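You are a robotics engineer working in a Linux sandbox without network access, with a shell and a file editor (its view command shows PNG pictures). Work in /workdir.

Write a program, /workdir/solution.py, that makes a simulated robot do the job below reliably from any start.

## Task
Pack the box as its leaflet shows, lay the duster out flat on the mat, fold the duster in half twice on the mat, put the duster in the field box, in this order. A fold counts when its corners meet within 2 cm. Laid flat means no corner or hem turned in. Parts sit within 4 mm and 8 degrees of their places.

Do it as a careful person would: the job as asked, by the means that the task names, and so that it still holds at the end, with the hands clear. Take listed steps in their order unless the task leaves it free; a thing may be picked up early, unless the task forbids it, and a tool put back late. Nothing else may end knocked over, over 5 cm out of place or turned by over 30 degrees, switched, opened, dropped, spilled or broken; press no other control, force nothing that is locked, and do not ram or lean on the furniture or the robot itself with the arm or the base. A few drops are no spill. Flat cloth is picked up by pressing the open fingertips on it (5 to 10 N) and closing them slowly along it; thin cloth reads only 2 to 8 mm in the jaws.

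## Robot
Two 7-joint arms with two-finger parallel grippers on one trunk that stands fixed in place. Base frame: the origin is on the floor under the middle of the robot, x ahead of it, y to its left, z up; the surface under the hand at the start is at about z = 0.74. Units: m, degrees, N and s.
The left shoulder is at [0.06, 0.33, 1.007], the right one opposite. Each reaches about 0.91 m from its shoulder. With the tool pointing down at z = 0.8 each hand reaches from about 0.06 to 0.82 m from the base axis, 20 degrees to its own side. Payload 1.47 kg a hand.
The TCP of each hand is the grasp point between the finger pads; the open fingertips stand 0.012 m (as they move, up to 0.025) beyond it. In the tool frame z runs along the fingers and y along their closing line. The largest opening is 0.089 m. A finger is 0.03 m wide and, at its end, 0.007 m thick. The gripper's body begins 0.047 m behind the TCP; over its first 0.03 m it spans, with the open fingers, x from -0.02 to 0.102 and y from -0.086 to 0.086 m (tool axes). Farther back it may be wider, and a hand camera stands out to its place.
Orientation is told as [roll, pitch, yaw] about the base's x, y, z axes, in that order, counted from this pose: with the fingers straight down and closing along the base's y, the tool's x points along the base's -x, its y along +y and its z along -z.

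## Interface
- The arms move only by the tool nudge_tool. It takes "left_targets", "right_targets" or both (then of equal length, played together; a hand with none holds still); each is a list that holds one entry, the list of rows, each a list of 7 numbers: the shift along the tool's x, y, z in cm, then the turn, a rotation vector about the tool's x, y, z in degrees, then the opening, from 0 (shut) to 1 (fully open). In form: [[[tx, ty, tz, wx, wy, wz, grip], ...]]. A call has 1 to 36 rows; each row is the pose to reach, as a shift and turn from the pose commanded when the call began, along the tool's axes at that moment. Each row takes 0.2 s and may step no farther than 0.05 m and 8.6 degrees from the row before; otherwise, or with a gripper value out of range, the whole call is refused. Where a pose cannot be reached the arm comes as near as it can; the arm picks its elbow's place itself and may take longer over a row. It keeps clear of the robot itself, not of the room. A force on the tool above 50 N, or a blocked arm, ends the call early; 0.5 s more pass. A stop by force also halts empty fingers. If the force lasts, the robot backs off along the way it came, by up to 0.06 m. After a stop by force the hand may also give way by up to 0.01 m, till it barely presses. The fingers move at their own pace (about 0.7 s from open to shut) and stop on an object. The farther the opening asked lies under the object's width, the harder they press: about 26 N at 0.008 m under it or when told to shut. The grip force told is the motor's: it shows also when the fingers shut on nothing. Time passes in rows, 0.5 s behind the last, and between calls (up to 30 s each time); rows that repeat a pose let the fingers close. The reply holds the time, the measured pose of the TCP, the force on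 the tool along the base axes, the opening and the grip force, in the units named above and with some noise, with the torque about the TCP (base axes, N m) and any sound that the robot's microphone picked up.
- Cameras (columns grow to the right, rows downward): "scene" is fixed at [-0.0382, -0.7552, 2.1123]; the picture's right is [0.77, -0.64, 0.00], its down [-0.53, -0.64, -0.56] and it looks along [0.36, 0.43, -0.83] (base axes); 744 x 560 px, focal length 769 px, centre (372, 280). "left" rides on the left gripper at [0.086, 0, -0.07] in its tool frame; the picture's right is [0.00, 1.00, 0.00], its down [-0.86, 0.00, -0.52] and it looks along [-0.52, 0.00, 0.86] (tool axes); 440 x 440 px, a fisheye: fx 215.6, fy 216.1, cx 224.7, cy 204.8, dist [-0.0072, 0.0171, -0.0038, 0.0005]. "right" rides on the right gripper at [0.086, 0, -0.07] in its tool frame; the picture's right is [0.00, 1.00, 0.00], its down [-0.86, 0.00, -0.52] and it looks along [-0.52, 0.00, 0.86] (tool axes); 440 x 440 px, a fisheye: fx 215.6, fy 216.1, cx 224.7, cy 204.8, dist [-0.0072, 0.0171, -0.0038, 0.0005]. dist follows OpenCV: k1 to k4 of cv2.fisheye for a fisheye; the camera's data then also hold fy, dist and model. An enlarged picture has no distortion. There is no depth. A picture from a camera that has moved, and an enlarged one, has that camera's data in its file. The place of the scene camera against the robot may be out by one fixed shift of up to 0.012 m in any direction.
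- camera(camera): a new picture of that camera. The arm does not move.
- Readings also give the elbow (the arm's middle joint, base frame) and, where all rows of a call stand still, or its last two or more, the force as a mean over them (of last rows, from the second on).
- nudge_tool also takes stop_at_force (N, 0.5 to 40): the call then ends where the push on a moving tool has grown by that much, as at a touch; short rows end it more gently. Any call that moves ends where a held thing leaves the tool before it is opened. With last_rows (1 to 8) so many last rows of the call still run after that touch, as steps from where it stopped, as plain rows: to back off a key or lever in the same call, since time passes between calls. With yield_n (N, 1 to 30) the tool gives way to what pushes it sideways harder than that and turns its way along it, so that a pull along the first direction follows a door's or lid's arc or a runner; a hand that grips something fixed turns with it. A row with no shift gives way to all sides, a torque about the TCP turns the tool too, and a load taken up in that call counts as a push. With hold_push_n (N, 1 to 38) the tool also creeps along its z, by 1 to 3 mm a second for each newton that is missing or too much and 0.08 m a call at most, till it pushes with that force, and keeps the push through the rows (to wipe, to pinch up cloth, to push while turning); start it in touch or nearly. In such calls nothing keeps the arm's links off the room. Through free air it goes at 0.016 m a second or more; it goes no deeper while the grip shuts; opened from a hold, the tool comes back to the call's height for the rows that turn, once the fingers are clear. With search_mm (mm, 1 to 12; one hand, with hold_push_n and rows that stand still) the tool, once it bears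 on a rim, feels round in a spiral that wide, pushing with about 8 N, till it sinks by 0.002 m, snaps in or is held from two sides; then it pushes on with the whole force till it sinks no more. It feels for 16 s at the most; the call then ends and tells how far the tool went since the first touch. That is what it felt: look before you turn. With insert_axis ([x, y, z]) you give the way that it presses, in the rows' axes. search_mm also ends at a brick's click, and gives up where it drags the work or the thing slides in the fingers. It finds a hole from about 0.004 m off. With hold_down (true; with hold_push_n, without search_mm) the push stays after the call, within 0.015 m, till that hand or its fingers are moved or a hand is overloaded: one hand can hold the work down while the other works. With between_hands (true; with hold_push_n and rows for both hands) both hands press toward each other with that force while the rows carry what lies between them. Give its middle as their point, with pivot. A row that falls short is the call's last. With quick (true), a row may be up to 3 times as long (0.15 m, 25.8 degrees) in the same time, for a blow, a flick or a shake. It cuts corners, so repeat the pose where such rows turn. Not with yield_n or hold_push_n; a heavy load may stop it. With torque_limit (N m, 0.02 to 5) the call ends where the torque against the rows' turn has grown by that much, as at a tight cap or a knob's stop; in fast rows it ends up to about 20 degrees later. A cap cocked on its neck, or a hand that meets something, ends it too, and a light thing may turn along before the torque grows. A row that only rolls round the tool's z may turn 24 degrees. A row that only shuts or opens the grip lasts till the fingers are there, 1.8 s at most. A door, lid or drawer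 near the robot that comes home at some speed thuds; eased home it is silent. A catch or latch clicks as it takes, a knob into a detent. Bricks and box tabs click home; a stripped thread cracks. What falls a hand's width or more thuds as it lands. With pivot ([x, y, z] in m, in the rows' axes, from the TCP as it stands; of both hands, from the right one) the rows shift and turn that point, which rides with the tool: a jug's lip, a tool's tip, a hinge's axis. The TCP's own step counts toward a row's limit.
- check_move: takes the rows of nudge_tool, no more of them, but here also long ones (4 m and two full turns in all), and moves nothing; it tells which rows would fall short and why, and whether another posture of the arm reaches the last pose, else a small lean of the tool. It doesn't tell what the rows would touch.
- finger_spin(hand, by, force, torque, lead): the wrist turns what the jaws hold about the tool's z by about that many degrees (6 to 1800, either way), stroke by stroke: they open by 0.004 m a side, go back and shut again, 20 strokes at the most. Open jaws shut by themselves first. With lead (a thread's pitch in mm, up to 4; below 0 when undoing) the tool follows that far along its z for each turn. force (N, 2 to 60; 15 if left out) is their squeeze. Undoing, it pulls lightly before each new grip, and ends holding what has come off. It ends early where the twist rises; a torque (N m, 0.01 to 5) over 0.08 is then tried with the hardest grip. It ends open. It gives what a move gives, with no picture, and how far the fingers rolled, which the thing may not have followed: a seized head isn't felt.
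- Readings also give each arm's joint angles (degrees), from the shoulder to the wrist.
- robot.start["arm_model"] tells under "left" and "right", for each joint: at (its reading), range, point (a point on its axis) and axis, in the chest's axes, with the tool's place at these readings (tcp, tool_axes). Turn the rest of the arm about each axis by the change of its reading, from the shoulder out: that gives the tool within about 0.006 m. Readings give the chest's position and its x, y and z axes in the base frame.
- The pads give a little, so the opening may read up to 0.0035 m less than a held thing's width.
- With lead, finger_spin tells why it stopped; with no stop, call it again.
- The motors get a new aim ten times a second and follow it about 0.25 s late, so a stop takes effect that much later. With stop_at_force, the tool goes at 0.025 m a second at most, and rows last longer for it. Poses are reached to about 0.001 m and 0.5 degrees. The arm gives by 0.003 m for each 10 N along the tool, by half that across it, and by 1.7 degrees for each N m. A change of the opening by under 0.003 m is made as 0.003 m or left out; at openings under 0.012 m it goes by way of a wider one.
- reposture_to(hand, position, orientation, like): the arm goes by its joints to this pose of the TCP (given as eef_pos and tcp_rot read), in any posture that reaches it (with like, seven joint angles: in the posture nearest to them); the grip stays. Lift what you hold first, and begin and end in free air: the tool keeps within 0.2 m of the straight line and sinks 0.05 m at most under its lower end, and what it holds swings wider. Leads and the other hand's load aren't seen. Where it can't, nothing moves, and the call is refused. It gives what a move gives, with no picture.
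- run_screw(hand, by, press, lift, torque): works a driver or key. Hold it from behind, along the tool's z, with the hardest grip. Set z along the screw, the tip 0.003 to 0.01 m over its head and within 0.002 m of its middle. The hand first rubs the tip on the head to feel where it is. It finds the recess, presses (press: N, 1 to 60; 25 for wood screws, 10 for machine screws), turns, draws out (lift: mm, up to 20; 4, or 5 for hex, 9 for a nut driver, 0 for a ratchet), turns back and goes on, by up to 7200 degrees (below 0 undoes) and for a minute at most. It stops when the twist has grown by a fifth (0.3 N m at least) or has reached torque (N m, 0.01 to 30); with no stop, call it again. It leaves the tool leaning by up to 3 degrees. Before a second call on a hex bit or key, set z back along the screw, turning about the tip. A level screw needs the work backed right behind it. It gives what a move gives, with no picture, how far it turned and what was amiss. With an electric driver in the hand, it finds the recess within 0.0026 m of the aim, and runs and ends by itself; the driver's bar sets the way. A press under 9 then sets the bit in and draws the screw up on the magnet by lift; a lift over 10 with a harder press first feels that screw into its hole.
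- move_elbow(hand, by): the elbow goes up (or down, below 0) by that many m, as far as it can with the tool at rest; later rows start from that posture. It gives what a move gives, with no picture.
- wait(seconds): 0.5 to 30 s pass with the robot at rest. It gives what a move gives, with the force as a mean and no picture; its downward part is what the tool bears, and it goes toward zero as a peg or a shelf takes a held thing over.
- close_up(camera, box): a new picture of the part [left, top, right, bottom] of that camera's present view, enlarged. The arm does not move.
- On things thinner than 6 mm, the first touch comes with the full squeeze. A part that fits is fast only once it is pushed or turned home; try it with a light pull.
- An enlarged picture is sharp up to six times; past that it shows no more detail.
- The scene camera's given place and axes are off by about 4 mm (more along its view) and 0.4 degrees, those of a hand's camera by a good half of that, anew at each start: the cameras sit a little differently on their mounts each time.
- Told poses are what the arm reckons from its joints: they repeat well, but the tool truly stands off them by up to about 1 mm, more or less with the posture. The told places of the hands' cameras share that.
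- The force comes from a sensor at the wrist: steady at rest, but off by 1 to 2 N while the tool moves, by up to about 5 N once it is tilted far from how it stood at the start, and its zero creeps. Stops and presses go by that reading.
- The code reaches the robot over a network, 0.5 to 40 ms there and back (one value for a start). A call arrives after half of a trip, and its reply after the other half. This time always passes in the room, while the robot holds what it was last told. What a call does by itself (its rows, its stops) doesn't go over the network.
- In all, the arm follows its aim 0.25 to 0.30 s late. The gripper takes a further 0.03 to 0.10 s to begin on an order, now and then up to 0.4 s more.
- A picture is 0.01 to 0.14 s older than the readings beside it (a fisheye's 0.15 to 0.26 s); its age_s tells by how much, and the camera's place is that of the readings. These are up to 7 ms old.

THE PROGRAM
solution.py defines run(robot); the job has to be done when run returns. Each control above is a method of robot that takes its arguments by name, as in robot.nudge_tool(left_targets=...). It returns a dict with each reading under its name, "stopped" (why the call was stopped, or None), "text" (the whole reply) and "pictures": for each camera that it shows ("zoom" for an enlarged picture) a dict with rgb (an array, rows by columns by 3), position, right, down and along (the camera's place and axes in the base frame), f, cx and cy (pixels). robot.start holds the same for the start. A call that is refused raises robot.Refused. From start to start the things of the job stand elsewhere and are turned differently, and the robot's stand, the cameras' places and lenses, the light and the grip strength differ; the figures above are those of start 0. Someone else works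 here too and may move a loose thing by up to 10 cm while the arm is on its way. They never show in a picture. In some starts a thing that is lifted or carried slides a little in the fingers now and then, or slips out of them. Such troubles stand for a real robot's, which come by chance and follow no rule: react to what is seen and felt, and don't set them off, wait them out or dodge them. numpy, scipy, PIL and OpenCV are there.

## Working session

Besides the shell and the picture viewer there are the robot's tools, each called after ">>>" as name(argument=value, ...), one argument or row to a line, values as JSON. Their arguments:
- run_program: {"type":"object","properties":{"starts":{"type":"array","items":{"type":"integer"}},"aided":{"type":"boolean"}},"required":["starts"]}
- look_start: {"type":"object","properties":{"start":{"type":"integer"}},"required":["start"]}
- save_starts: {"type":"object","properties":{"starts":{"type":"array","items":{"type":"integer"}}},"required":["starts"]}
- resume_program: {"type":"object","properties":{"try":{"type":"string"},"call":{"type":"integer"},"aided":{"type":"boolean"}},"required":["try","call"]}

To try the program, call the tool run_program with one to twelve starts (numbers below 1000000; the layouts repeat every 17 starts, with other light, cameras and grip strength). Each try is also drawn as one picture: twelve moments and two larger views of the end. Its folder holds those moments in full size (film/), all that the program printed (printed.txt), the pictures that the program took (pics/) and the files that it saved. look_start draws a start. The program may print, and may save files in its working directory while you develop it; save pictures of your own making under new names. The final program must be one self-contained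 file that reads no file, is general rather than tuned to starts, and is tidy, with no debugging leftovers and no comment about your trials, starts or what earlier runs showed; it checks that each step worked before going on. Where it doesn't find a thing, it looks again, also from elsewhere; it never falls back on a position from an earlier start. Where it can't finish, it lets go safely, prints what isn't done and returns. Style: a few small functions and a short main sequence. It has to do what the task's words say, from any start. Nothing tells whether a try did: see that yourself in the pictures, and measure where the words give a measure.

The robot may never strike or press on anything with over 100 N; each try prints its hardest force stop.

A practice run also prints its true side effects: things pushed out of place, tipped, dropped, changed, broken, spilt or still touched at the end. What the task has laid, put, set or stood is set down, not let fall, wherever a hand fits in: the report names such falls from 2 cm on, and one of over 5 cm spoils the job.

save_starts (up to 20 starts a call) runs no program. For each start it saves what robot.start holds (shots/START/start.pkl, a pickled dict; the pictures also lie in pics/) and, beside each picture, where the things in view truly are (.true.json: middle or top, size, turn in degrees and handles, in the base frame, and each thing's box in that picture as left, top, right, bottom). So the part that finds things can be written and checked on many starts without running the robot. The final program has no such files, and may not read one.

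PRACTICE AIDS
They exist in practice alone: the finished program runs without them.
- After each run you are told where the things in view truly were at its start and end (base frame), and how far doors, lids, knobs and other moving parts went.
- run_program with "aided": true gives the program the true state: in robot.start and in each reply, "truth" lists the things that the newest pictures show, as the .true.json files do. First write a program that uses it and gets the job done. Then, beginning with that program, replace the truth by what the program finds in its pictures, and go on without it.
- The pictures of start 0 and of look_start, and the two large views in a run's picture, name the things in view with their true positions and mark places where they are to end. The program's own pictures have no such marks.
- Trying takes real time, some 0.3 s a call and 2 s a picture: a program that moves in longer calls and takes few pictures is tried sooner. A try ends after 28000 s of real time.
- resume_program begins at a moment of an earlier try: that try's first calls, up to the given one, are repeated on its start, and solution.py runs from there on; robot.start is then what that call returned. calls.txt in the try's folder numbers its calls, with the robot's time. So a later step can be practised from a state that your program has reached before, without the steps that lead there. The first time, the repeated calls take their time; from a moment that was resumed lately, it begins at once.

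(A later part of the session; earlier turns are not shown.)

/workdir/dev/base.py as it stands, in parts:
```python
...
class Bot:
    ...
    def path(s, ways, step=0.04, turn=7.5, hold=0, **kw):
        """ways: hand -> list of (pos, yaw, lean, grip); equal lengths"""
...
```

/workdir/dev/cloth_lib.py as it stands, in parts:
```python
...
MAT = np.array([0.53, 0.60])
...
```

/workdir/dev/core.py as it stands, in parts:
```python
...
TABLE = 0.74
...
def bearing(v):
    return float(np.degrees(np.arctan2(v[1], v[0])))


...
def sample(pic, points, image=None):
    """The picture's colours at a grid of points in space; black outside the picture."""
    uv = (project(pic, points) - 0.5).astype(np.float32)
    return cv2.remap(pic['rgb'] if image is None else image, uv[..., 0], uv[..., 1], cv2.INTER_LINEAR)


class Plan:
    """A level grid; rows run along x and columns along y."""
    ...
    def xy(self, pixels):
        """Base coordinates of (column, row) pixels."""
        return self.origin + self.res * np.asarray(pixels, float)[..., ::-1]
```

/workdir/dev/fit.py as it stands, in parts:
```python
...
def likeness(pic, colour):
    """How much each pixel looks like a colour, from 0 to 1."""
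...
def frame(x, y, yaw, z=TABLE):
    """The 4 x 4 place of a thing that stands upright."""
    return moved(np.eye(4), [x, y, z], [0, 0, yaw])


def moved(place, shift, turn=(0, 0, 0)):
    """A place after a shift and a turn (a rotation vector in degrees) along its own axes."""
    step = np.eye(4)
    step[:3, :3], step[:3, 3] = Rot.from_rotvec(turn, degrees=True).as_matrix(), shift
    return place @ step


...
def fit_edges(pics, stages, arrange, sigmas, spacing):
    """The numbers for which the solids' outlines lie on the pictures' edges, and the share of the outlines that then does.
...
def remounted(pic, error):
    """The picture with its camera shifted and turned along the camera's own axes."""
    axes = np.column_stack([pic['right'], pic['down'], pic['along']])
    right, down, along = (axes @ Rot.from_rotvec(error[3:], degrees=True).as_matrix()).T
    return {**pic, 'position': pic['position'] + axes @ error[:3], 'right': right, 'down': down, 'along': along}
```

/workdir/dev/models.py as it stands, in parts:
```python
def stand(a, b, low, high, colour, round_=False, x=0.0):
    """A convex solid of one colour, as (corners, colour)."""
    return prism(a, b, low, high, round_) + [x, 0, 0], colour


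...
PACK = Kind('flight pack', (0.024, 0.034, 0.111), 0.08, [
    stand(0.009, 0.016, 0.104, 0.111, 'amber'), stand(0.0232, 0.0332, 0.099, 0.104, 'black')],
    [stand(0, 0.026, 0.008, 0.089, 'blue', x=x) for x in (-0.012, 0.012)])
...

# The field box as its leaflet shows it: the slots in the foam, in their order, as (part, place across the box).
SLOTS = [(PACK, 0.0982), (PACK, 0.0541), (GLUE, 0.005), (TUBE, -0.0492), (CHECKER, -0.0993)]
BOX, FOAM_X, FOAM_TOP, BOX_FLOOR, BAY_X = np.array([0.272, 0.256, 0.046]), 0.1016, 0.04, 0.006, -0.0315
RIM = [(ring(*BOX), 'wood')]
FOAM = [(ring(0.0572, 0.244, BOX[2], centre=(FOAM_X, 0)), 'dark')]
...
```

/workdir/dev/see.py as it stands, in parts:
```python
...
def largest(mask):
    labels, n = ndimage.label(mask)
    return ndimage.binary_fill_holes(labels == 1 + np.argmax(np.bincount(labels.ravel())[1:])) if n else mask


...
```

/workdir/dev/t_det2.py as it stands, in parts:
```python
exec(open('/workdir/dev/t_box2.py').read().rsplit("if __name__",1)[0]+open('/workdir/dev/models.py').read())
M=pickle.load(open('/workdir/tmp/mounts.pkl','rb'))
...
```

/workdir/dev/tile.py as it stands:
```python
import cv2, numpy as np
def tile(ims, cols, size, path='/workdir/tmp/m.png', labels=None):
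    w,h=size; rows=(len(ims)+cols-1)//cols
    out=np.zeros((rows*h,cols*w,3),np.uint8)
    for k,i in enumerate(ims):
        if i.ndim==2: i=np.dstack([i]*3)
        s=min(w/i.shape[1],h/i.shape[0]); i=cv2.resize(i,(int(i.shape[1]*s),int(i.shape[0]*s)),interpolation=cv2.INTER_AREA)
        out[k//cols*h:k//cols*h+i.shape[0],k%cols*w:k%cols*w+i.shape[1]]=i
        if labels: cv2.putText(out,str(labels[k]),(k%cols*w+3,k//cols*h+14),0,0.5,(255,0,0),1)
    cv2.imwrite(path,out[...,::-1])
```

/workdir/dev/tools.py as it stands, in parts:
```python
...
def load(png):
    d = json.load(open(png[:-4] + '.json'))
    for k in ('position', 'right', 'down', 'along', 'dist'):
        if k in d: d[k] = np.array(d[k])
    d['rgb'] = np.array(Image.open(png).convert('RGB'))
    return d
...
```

```bash
cd /workdir; python3 - <<'E'
import pickle,cv2,numpy as np,sys
sys.path.insert(0,'dev')
d=pickle.load(open('runs/056_start0/data.pkl','rb'))
d2=pickle.load(open('runs/056_start13/data.pkl','rb'))
ims=[d[k]['pic']['rgb'] for k in ('all','allz','matz','part0')]+[d2[k]['pic']['rgb'] for k in ('all','allz','matz','full1')]
ims=[cv2.resize(i,(440,440)) for i in ims]
cv2.imwrite('tmp/m.png',np.vstack([np.hstack(ims[:4]),np.hstack(ims[4:])])[...,::-1])
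for t in d['things']:
    if 'leaflet' in t['name'] or t['name']=='field box' or t['name']=='flight pack': print(t)
E
cat dev/fake.py
```

```text
{'name': 'flight pack', 'centre': [0.559, -0.413, 0.795], 'size': [0.024, 0.034, 0.111], 'yaw': 65.0, 'tilt': 0, 'foot_top_z': [0.74, 0.851]}
{'name': 'flight pack', 'centre': [0.641, -0.461, 0.795], 'size': [0.024, 0.034, 0.111], 'yaw': 174.0, 'tilt': 0, 'foot_top_z': [0.74, 0.851]}
{'name': 'field box', 'top': [0.343, -0.421, 0.746], 'size': [0.242, 0.195], 'yaw': -90.0}
{'name': 'field box', 'centre': [0.375, -0.421, 0.763], 'size': [0.256, 0.272, 0.046], 'yaw': -90.0, 'tilt': 0, 'foot_top_z': [0.74, 0.786]}
{'name': 'flight pack', 'centre': [0.559, -0.413, 0.795], 'size': [0.024, 0.034, 0.111], 'yaw': 65.0, 'tilt': 0, 'foot_top_z': [0.74, 0.851]}
{'name': 'flight pack', 'centre': [0.641, -0.461, 0.795], 'size': [0.024, 0.034, 0.111], 'yaw': 174.0, 'tilt': 0, 'foot_top_z': [0.74, 0.851]}
{'name': 'field box', 'top': [0.343, -0.421, 0.746], 'size': [0.242, 0.195], 'yaw': -90.0}
{'name': 'field box', 'centre': [0.375, -0.421, 0.763], 'size': [0.256, 0.272, 0.046], 'yaw': -90.0, 'tilt': 0, 'foot_top_z': [0.74, 0.786]}
{'name': 'field box leaflet', 'centre': [0.807, -0.334, 0.873], 'size': [0.42, 0.193, 0.265], 'yaw': -98.0, 'tilt': 0, 'foot_top_z': [0.74, 1.005]}
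{'name': 'flight pack', 'centre': [0.559, -0.413, 0.795], 'size': [0.024, 0.034, 0.111], 'yaw': 65.0, 'tilt': 0, 'foot_top_z': [0.74, 0.851]}
{'name': 'flight pack', 'centre': [0.641, -0.461, 0.795], 'size': [0.024, 0.034, 0.111], 'yaw': 174.0, 'tilt': 0, 'foot_top_z': [0.74, 0.851]}
{'name': 'field box', 'top': [0.343, -0.421, 0.746], 'size': [0.242, 0.195], 'yaw': -90.0}
{'name': 'field box', 'centre': [0.375, -0.421, 0.763], 'size': [0.256, 0.272, 0.046], 'yaw': -90.0, 'tilt': 0, 'foot_top_z': [0.74, 0.786]}
{'name': 'field box leaflet', 'centre': [0.807, -0.334, 0.873], 'size': [0.42, 0.193, 0.265], 'yaw': -98.0, 'tilt': 0, 'foot_top_z': [0.74, 1.005]}
{'name': 'flight pack', 'centre': [0.559, -0.413, 0.795], 'size': [0.024, 0.034, 0.111], 'yaw': 65.0, 'tilt': 0, 'foot_top_z': [0.74, 0.851]}
{'name': 'flight pack', 'centre': [0.641, -0.461, 0.795], 'size': [0.024, 0.034, 0.111], 'yaw': 174.0, 'tilt': 0, 'foot_top_z': [0.74, 0.851]}
{'name': 'field box', 'top': [0.343, -0.421, 0.746], 'size': [0.242, 0.195], 'yaw': -90.0}
{'name': 'field box', 'centre': [0.375, -0.421, 0.763], 'size': [0.256, 0.272, 0.046], 'yaw': -90.0, 'tilt': 0, 'foot_top_z': [0.74, 0.786]}
{'name': 'field box leaflet', 'centre': [0.807, -0.334, 0.873], 'size': [0.42, 0.193, 0.265], 'yaw': -98.0, 'tilt': 0, 'foot_top_z': [0.74, 1.005]}
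{'name': 'motor leaflet', 'centre': [0.763, -0.764, 0.873], 'size': [0.42, 0.193, 0.265], 'yaw': 0.0, 'tilt': 0, 'foot_top_z': [0.74, 1.005]}
{'name': 'flight pack', 'centre': [0.559, -0.413, 0.795], 'size': [0.024, 0.034, 0.111], 'yaw': 65.0, 'tilt': 0, 'foot_top_z': [0.74, 0.851]}
{'name': 'flight pack', 'centre': [0.641, -0.461, 0.795], 'size': [0.024, 0.034, 0.111], 'yaw': 174.0, 'tilt': 0, 'foot_top_z': [0.74, 0.851]}
{'name': 'field box', 'top': [0.343, -0.421, 0.746], 'size': [0.242, 0.195], 'yaw': -90.0}
{'name': 'field box leaflet', 'centre': [0.807, -0.334, 0.873], 'size': [0.42, 0.193, 0.265], 'yaw': -98.0, 'tilt': 0, 'foot_top_z': [0.74, 1.005]}
{'name': 'field box', 'centre': [0.375, -0.421, 0.763], 'size': [0.256, 0.272, 0.046], 'yaw': -90.0, 'tilt': 0, 'foot_top_z': [0.74, 0.786]}
{'name': 'motor leaflet', 'centre': [0.763, -0.764, 0.873], 'size': [0.42, 0.193, 0.265], 'yaw': 0.0, 'tilt': 0, 'foot_top_z': [0.74, 1.005]}
{'name': 'flight pack', 'centre': [0.559, -0.413, 0.795], 'size': [0.024, 0.034, 0.111], 'yaw': 65.0, 'tilt': 0, 'foot_top_z': [0.74, 0.851]}
{'name': 'flight pack', 'centre': [0.641, -0.461, 0.795], 'size': [0.024, 0.034, 0.111], 'yaw': 174.0, 'tilt': 0, 'foot_top_z': [0.74, 0.851]}
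{'name': 'field box', 'top': [0.343, -0.421, 0.746], 'size': [0.242, 0.195], 'yaw': -90.0}
{'name': 'field box', 'centre': [0.375, -0.421, 0.763], 'size': [0.256, 0.272, 0.046], 'yaw': -90.0, 'tilt': 0, 'foot_top_z': [0.74, 0.786]}
{'name': 'motor leaflet', 'centre': [0.763, -0.764, 0.873], 'size': [0.42, 0.193, 0.265], 'yaw': 0.0, 'tilt': 0, 'foot_top_z': [0.74, 1.005]}
{'name': 'field box leaflet', 'centre': [0.807, -0.334, 0.873], 'size': [0.42, 0.193, 0.265], 'yaw': -98.0, 'tilt': 0, 'foot_top_z': [0.74, 1.005]}
{'name': 'flight pack', 'centre': [0.559, -0.413, 0.795], 'size': [0.024, 0.034, 0.111], 'yaw': 65.0, 'tilt': 0, 'foot_top_z': [0.74, 0.851]}
{'name': 'flight pack', 'centre': [0.641, -0.461, 0.795], 'size': [0.024, 0.034, 0.111], 'yaw': 174.0, 'tilt': 0, 'foot_top_z': [0.74, 0.851]}
{'name': 'field box', 'top': [0.343, -0.421, 0.746], 'size': [0.242, 0.195], 'yaw': -90.0}
{'name': 'field box leaflet', 'centre': [0.807, -0.334, 0.873], 'size': [0.42, 0.193, 0.265], 'yaw': -98.0, 'tilt': 0, 'foot_top_z': [0.74, 1.005]}
{'name': 'field box', 'centre': [0.375, -0.421, 0.763], 'size': [0.256, 0.272, 0.046], 'yaw': -90.0, 'tilt': 0, 'foot_top_z': [0.74, 0.786]}
{'name': 'motor leaflet', 'centre': [0.763, -0.764, 0.873], 'size': [0.42, 0.193, 0.265], 'yaw': 0.0, 'tilt': 0, 'foot_top_z': [0.74, 1.005]}
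{'name': 'flight pack', 'centre': [0.559, -0.413, 0.795], 'size': [0.024, 0.034, 0.111], 'yaw': 65.0, 'tilt': 0, 'foot_top_z': [0.74, 0.851]}
{'name': 'flight pack', 'centre': [0.641, -0.461, 0.795], 'size': [0.024, 0.034, 0.111], 'yaw': 174.0, 'tilt': 0, 'foot_top_z': [0.74, 0.851]}
{'name': 'field box', 'top': [0.343, -0.421, 0.746], 'size': [0.242, 0.195], 'yaw': -90.0}
{'name': 'field box', 'centre': [0.375, -0.421, 0.763], 'size': [0.256, 0.272, 0.046], 'yaw': -90.0, 'tilt': 0, 'foot_top_z': [0.74, 0.786]}
{'name': 'motor leaflet', 'centre': [0.763, -0.764, 0.873], 'size': [0.42, 0.193, 0.265], 'yaw': 0.0, 'tilt': 0, 'foot_top_z': [0.74, 1.005]}
{'name': 'field box leaflet', 'centre': [0.807, -0.334, 0.873], 'size': [0.42, 0.193, 0.265], 'yaw': -98.0, 'tilt': 0, 'foot_top_z': [0.74, 1.005]}
"""Kinematic stand-in: catches syntax/logic errors and step limits before a slow run."""
import sys, pickle, json, os, numpy as np
from scipy.spatial.transform import Rotation as Rot
R0=np.diag([-1.,1,-1])
class Refused(Exception): pass
class Fake:
    Refused=Refused
    def __init__(s, n=15):
        s.start=pickle.load(open(f'/workdir/shots/{n}/start.pkl','rb'))
        s.start['truth']=json.load(open(f'/workdir/shots/{n}/pics/000_scene.true.json'))['things']
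        s.st=dict(s.start); s.t=0; s.calls=0
    def nudge_tool(s, left_targets=None, right_targets=None, **kw):
        st=dict(s.st); k=3 if kw.get('quick') else 1; n=0
        assert not (left_targets and right_targets) or len(left_targets[0])==len(right_targets[0])
        for h,t in (('left',left_targets),('right',right_targets)):
            if t is None: continue
            rows=np.array(t[0]); assert 1<=len(rows)<=36, len(rows); n=len(rows)
            p0=np.array(st[h+'_eef_pos']); A=Rot.from_euler('xyz',st[h+'_tcp_rot'],degrees=True).as_matrix()@R0
            pp,RR=p0,A; q=list(st[h+'_joint angles']); sg=1 if h=='left' else -1
            sh=np.array([0.06,0.33*sg,1.007])
            for r in rows:
                p=p0+A@r[:3]/100; R=A@Rot.from_rotvec(r[3:6],degrees=True).as_matrix()
                rv=Rot.from_matrix(RR.T@R).as_rotvec(degrees=True)
                assert np.linalg.norm(p-pp)<=0.05*k and np.linalg.norm(rv)<=8.6*k, (np.linalg.norm(p-pp),rv)
                az=lambda p: np.degrees(np.arctan2(p[1]-sh[1],p[0]-sh[0]))
                q[6]+=sg*(-rv[2]-(az(p)-az(pp)))
                z=R[:,2]; w=p-0.247*z-sh; span=np.hypot(w@z,np.linalg.norm(w-(w@z)*z)-0.076)
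                if span>0.642: print('REACH',h,p.round(3),round(span,3))
                if abs(q[6])>176: print('Q7',h,p.round(3),round(q[6]))
                assert 0<=r[6]<=1
                pp,RR=p,R
            st[h+'_eef_pos']=pp.round(4).tolist(); st[h+'_tcp_rot']=Rot.from_matrix(RR@R0).as_euler('xyz',degrees=True).round(1).tolist()
            st[h+'_gripper_width']=max(0.003,rows[-1,6]*0.0887); st[h+'_joint angles']=q
        s.t+=0.2*n+0.5; st['time_s']=round(s.t,1); s.st=st; s.calls+=1
        return st
    def render(s, cam, **kw):
        sys.path.insert(0,'/workdir/dev')
        st=dict(s.st); A=Rot.from_euler('xyz',st[cam+'_tcp_rot'],degrees=True).as_matrix()@R0 if cam!='scene' else None
        pic=dict(position=np.array([0.47,0.05,1.5]),right=np.array([0,-1.,0]),down=np.array([-1.,0,0]),along=np.array([0,0,-1.]),f=500,cx=220,cy=220)
        import cv2
        im=np.full((440,440,3),100,np.uint8); cv2.fillPoly(im,[np.array([[90,120],[350,120],[350,320],[90,320]])],(160,130,40)); pic['rgb']=im
        return {'truth':[dict(name='duster',own_corners=[[.67,-.01,.74],[.67,-.01,.74],[.27,-.01,.74],[.27,-.01,.74]],lies_open=1,top_z=.75)],'pictures':{cam:pic,'zoom':pic},'text':'','stopped':None}
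    def camera(s,camera): return s.render(camera)
    def close_up(s,camera,box): return s.render(camera)
    def wait(s,seconds): return s.st
if __name__=='__main__':
    os.makedirs('/workdir/tmp/fake',exist_ok=True); os.chdir('/workdir/tmp/fake')
    g={}; exec(compile(open('/workdir/solution.py').read(),'solution.py','exec'),g)
    f=Fake(int(sys.argv[1]) if len(sys.argv)>1 else 15); g['run'](f); print('sim',f.t,'calls',f.calls)
```

View /workdir/tmp/m.png

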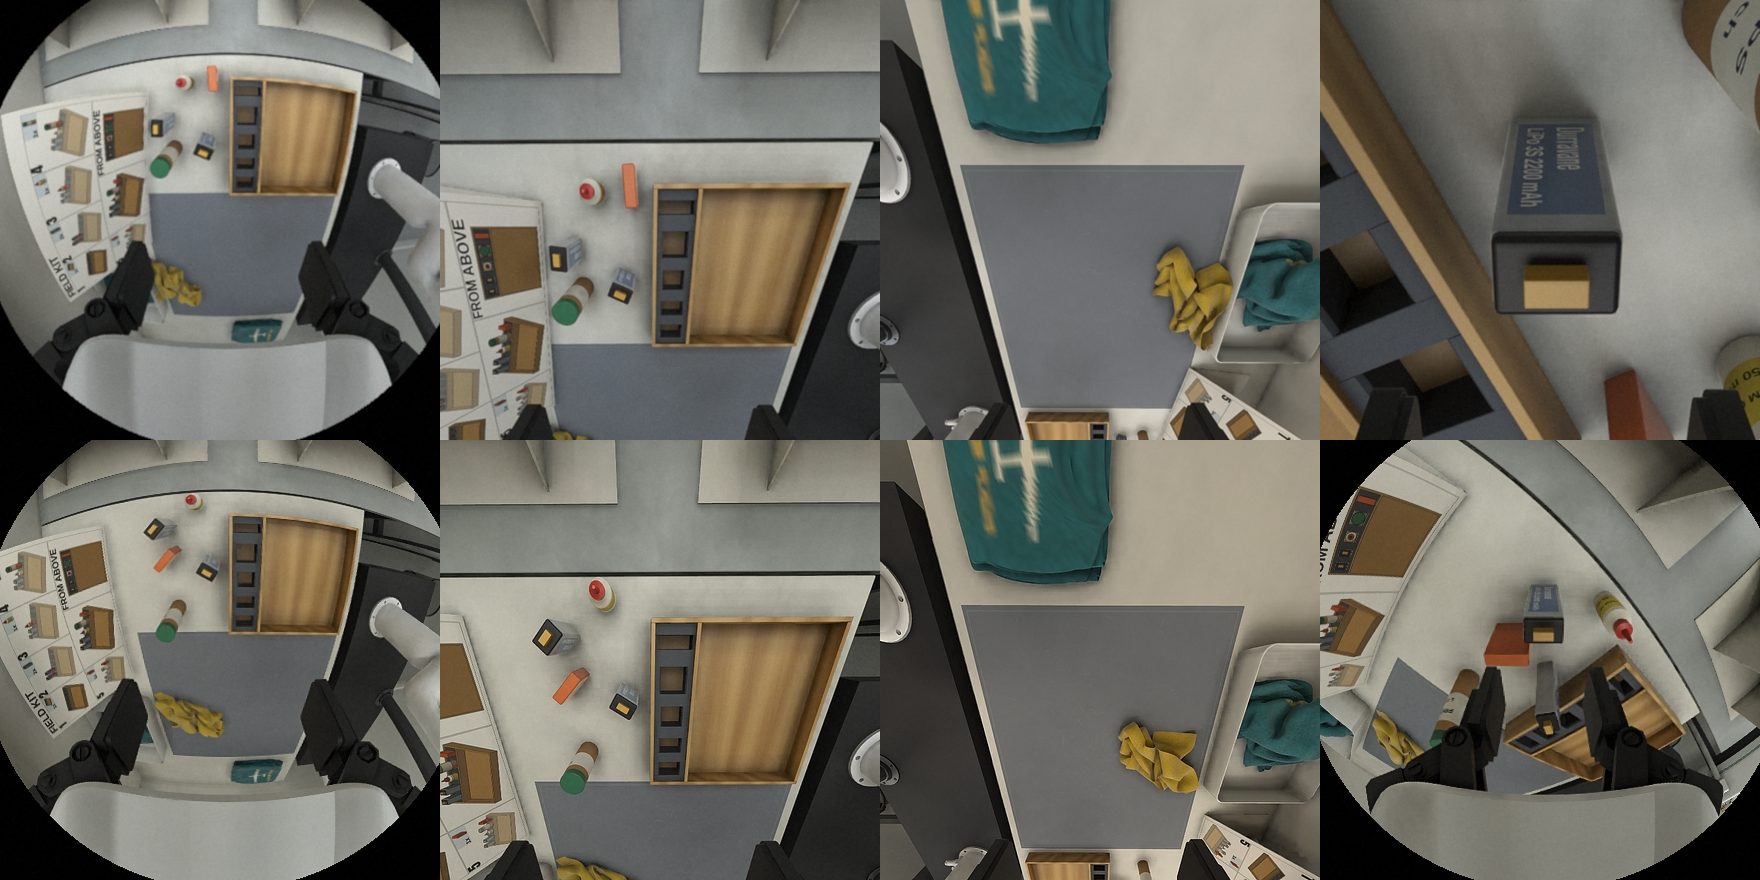

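```bash
cd /workdir; cat dev/t_box2.py | head -30; python3 - <<'E'
import re
s=open('dev/models.py').read()
s=s.replace("stand(0.009, 0.016, 0.104, 0.111, 'amber'), stand(0.0232, 0.0332, 0.099, 0.104, 'black')","stand(0.009, 0.016, 0.103, 0.111, 'amber'), stand(0.0225, 0.0325, 0.098, 0.103, 'black')")
s+='''

def level_view(pic, plan, image):
    """The largest patch of a picture-sized mask on a plan, as its middle, the bearing of one side, and its two side lengths."""
    patch = largest(ndimage.binary_opening(sample(pic, plan.points, np.float32(image)) > 0.5, iterations=2))
    if not patch.any():
        return plan.origin, 0, np.zeros(2)
    centre, size, angle = cv2.minAreaRect(np.float32(plan.xy(np.argwhere(patch)[:, ::-1])))
    return np.array(centre), angle, np.array(size)


def fit_box(pics, box, stages, calibrate=False):
    """The box's place, the share of its outlines that the pictures show there and, if asked, the error of the camera's mount."""
    def arrange(numbers, pic):
        return remounted(pic, numbers[3:]) if calibrate else pic, moved(box, [*numbers[:2], 0], [0, 0, numbers[2]])
    numbers, share = fit_edges(pics, stages, arrange, [0.02, 0.02, 5] + calibrate * [0.003, 0.003, 0.003, 0.25, 0.25, 0.25], 0.003)
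    return arrange(numbers, pics[0])[1], share, numbers[3:]


def find_box(pic, centre):
    """The place of the largest wooden thing, turned so that its foam lies where the picture is darkest, or None."""
    middle, angle, size = level_view(pic, Plan(centre, 0.35, TABLE + BOX[2], 0.002), likeness(pic, 'wood'))
    if (abs(size - BOX[:2].mean()) > 0.05).any():
        return None
    foam = np.dstack(np.meshgrid(FOAM_X + np.linspace(-0.02, 0.02, 9), np.linspace(-0.11, 0.11, 45), [FOAM_TOP]))
    box = min((frame(*middle, angle + turn) for turn in (0, 90, 180, 270)), key=lambda b: sample(pic, put(b, foam), likeness(pic, 'wood')).mean())
    box, share, _ = fit_box([pic], box, [(reach, RIM + FOAM) for reach in (0.015, 0.006, 0.003)])
    return box if share > 0.3 else None


def find_mat(pic, centre):
    """The middle of the mat, which is bluer and darker than the table, or None."""
    r, g, b = cv2.split(cv2.GaussianBlur(np.float32(pic['rgb']), (0, 0), 1.5))
    plan, blueness = Plan(centre, (0.4, 0.5), res=0.002), (b - r) / (r + g + b + 15)
    pale = (r + g + b) > np.percentile(r + g + b, 85)
    middle, angle, size = level_view(pic, plan, (blueness > np.median(blueness[pale]) + 0.035) & (abs(2 * g - r - b) < 0.12 * g) & (g > 0.3 * g[pale].mean()))
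    return middle if (abs(np.sort(size) - MAT) < 0.03).all() else None
'''
s=s.replace("# The field box as its leaflet shows it","MAT = np.array([0.53, 0.6])\n\n# The field box as its leaflet shows it")
open('dev/models.py','w').write(s)
E
cat > dev/off.py <<'E'
import pickle,glob,sys
for f in ('core','see','fit','models'): exec(open(f'/workdir/dev/{f}.py').read())
np.set_printoptions(precision=2,suppress=True,linewidth=200)
sys.path.insert(0,'/workdir/dev')
from tile import tile
def square(centre, half, z=TABLE):
    return [[centre[0] + a * half[0], centre[1] + b * half[1], z] for a in (-1, 0, 1) for b in (-1, 0, 1)]
def load(run): return {int(f.split('start')[1].split('/')[0]):pickle.load(open(f,'rb')) for f in sorted(glob.glob(f'/workdir/runs/{run}_start*/data.pkl'))}
E
cat > dev/t_mat.py <<'E'
exec(open('/workdir/dev/off.py').read())
D=load('056')
for S,d in D.items():
    tb=[t for t in d['things'] if t['name']=='field box' and 'centre' in t][0]['centre']
    b=find_box(d['allz']['pic'],[0.45,-0.41])
    m=find_mat(d['matz']['pic'],[0.48,0.07])
    pic=d['matz']['pic']; r,g,bb=cv2.split(np.float32(pic['rgb'])); bl=(bb-r)/(r+g+bb+15); pale=(r+g+bb)>np.percentile(r+g+bb,85)
    print(S, None if b is None else ((b[:2,3]-tb[:2])*1000, round(bearing(b[:,0]),1)), None if m is None else (m-[0.482,tb[1]+0.445])*1000, np.median(bl[pale]).round(3), np.median(bl[230:300,150:230]).round(3), g[pale].mean().round(), np.median(g[230:300,150:230]))
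E
python3 dev/t_mat.py
```

```text
exec(open('/workdir/dev/t_box.py').read().split("if __name__")[0])
def overlay(pic,place,solids,reach,spacing,k=2):
    im=cv2.resize(pic['rgb'],None,fx=k,fy=k,interpolation=cv2.INTER_CUBIC)
    for s in solids:
        pts,n,found,w=edges(pic,place,s,reach,spacing)
        for p,f,ww in zip(project(pic,put(place,pts)),found,w):
            cv2.circle(im,tuple(int(v) for v in p*k),1,(0,0,255),-1)
            cv2.circle(im,tuple(int(v) for v in f*k),1,(255,int(255*ww),0) if ww>0.5 else (255,0,255),-1)
    return im
if __name__=='__main__':
    ims=[]
    for S in (0,10):
        d=D[S]; b=tbox(d); P=frame(b[0],b[1],0)
        for n in ('box90','box270'):
            ims.append(overlay(d[n]['pic'],P,[(ring(0.272,0.256,0.046),'wood')],0.006,0.004))
    tile(ims,2,(880,800))
0 (array([-17.89,   3.04]), -0.1) [2. 3.] -0.033 0.014 176.0 111.0
1 (array([-19.21,  -1.85]), 0.1) [2. 3.] -0.023 0.024 165.0 103.0
11 (array([-4.  , -3.48]), 0.0) [5. 2.] -0.029 0.018 167.0 103.0
13 (array([-0.93, -3.97]), 0.0) [1. 5.] -0.056 -0.012 169.0 104.0
15 None [1. 4.] -0.017 0.032 158.0 99.0
16 (array([-0.15,  0.1 ]), -0.0) [3. 6.] -0.036 0.01 156.0 96.0
2 (array([-0.84, -7.44]), -0.2) [2. 4.] 0.006 0.055 173.0 109.0
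4 (array([-12.82,  -1.74]), -0.0) [-2.    2.67] -0.037 0.009 174.0 108.0
5 (array([-15.73,   1.35]), 0.0) [-0.  1.] -0.006 0.042 160.0 100.0
7 None [-2.  3.] -0.019 0.03 161.0 100.0
8 (array([-4.14, -6.38]), 0.0) [-2.  5.] -0.026 0.02 158.0 99.0
9 (array([-15.21,   1.53]), -0.1) [ 1. -2.] -0.06 -0.016 170.0 106.0
```

```bash
cd /workdir; sed -i 's/blueness\[pale\]) + 0.035/blueness[pale]) + 0.025/' dev/models.py; cat > dev/t_mat2.py <<'E'
exec(open('/workdir/dev/off.py').read())
D=load('056'); ims=[]
for S,d in D.items():
    tb=[t for t in d['things'] if t['name']=='field box' and 'centre' in t][0]['centre']
    pic=d['allz']['pic']; plan=Plan([0.45,-0.41],0.35,0.786,0.002)
    m,a,s=level_view(pic,plan,likeness(pic,'wood'))
    print(S,(m-tb[:2])*1000,a,s*1000, find_mat(d['matz']['pic'],[0.48,0.07])*1000-[482,tb[1]*1000+445])
    im=sample(pic,plan.points); k=sample(pic,plan.points,likeness(pic,'wood'))>0.5
    im[k,2]=255; ims.append(im)
tile(ims,4,(350,350))
E
python3 dev/t_mat2.py
```

```text
0 [-27.   3.] -0.0 [220. 252.] [2. 2.]
1 [-30.  -2.] 0.0 [218. 254.] [2. 1.]
11 [-3. -3.] 0.0 [272. 256.] [6. 1.]
13 [-1. -2.] 90.0 [258. 276.] [1. 4.]
15 [-29.06  -0.99] 89.5264892578125 [253.66 210.09] [1. 3.]
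16 [1. 1.] 0.0 [272. 256.] [3. 2.]
2 [ 0. -3.] 90.0 [260. 270.] [2. 2.]
4 [-16.  -2.] 0.0 [230. 254.] [-1.  0.]
5 [-26.   1.] 0.0 [214. 252.] [-0. -0.]
7 [-30.   2.] 0.0 [218. 254.] [-2.  1.]
8 [-4. -1.] 90.0 [264. 274.] [-3.16  2.49]
9 [-26.   1.] 0.0 [214. 252.] [ 2. -5.]
```

View /workdir/tmp/m.png

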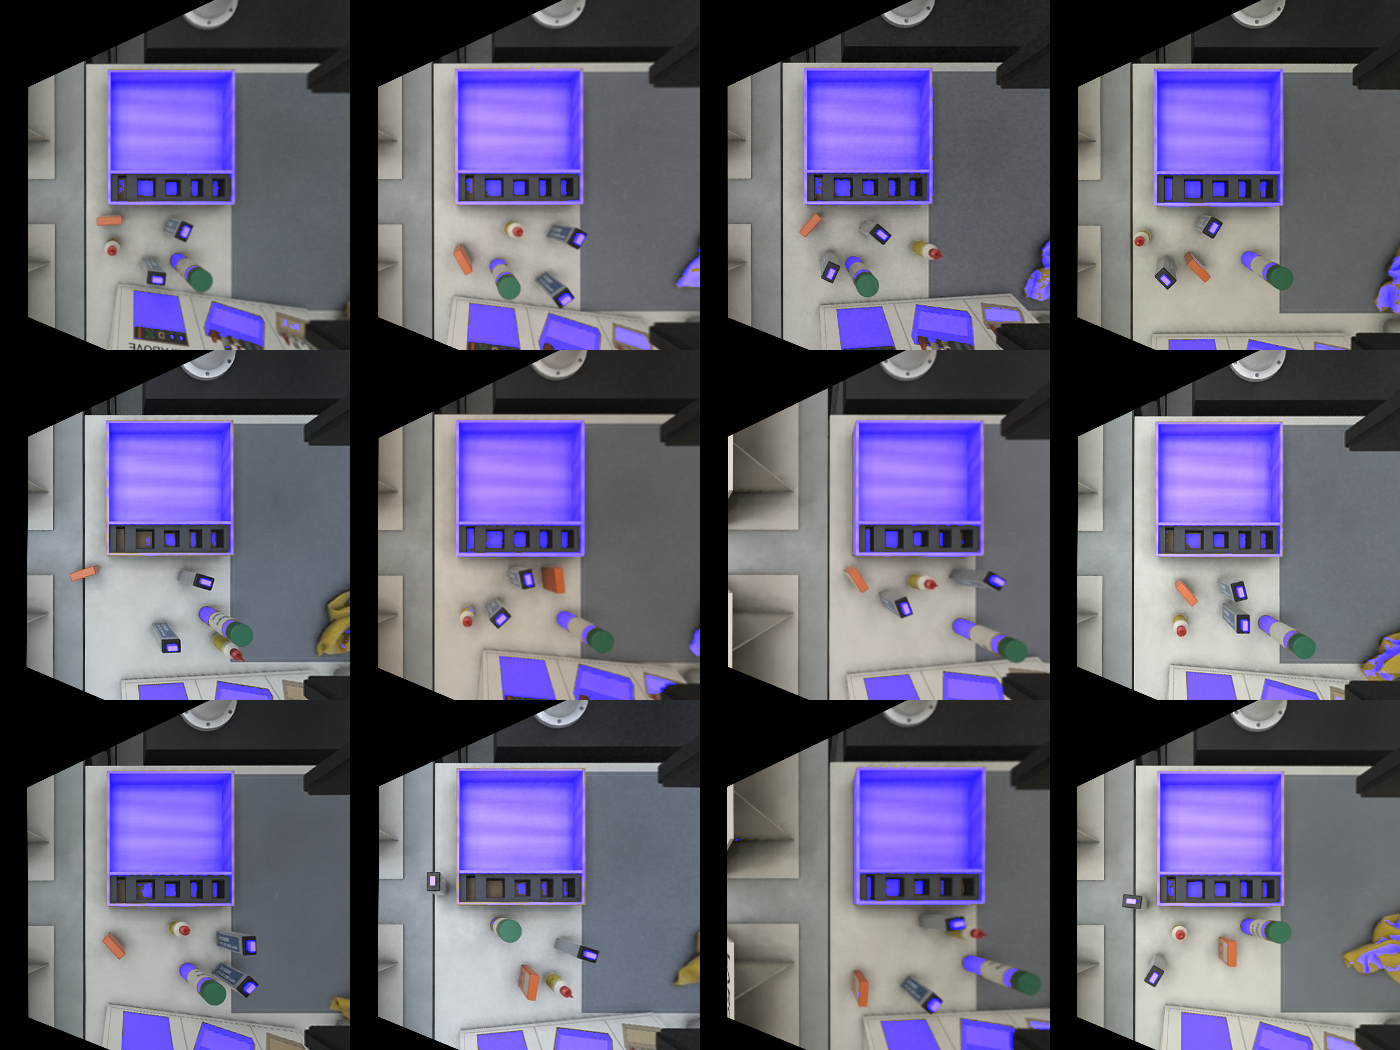

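```bash
cd /workdir; python3 - <<'E'
s=open('dev/models.py').read()
s=s.replace("np.float32(image)) > 0.5, iterations=2))","np.float32(image)) > 0.5, iterations=6))")
a=s.index("def find_box"); b=s.index("def find_mat")
s=s[:a]+'''def find_box(pic, centre):
    """The place of the box, from its wooden bay and the dark foam beside that, or None."""
    middle, angle, size = level_view(pic, Plan(centre, 0.35, TABLE + BOX[2], 0.002), likeness(pic, 'wood'))
    if (abs(np.sort(size) - BAY) > 0.03).any():
        return None
    across = angle + 90 * (size[0] > size[1])
    foam = np.dstack([*np.meshgrid(FOAM_X + np.linspace(-0.02, 0.02, 9), np.linspace(-0.11, 0.11, 45)), np.full((45, 9), FOAM_TOP)])
    box = max((moved(frame(*middle, across + turn), [-BAY_X, 0, 0]) for turn in (0, 180)),
              key=lambda b: sample(pic, put(b, foam), likeness(pic, 'dark') + likeness(pic, 'wood')).mean()
              + sample(pic, put(b, foam * [0, 1, 1] + [BOX[0] / 2 - 0.003, 0, 0]), likeness(pic, 'wood')).mean())
    box, share, _ = fit_box([pic], box, [(reach, RIM + FOAM) for reach in (0.015, 0.006, 0.003)])
    return box if share > 0.3 else None


'''+s[b:]
s=s.replace("MAT = np.array([0.53, 0.6])","MAT, BAY = np.array([0.53, 0.6]), np.array([0.212, 0.256])")
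open('dev/models.py','w').write(s)
E
python3 dev/t_mat.py
```

```text
0 (array([-2.67,  3.04]), -0.0) [2. 2.] -0.033 0.014 176.0 111.0
1 (array([-3.24, -1.82]), 0.1) [2. 1.] -0.023 0.024 165.0 103.0
11 (array([-4.  , -3.47]), 0.0) [6. 1.] -0.029 0.018 167.0 103.0
13 (array([-0.94, -3.96]), 0.0) [1. 4.] -0.056 -0.012 169.0 104.0
15 (array([-0.71, -0.28]), 0.1) [1. 3.] -0.017 0.032 158.0 99.0
16 (array([-0.15,  0.1 ]), -0.0) [3. 2.] -0.036 0.01 156.0 96.0
2 (array([-0.84, -7.43]), -0.1) [2. 2.] 0.006 0.055 173.0 109.0
4 (array([ 1.47, -1.82]), -0.0) [-1.  0.] -0.037 0.009 174.0 108.0
5 (array([0.41, 1.35]), 0.0) [-0. -0.] -0.006 0.042 160.0 100.0
7 (array([-2.68,  0.61]), -0.1) [-2.  1.] -0.019 0.03 161.0 100.0
8 (array([-4.13, -6.38]), 0.0) [-3.18  2.48] -0.026 0.02 158.0 99.0
9 (array([-0.04,  1.52]), -0.1) [ 2. -5.] -0.06 -0.016 170.0 106.0
```

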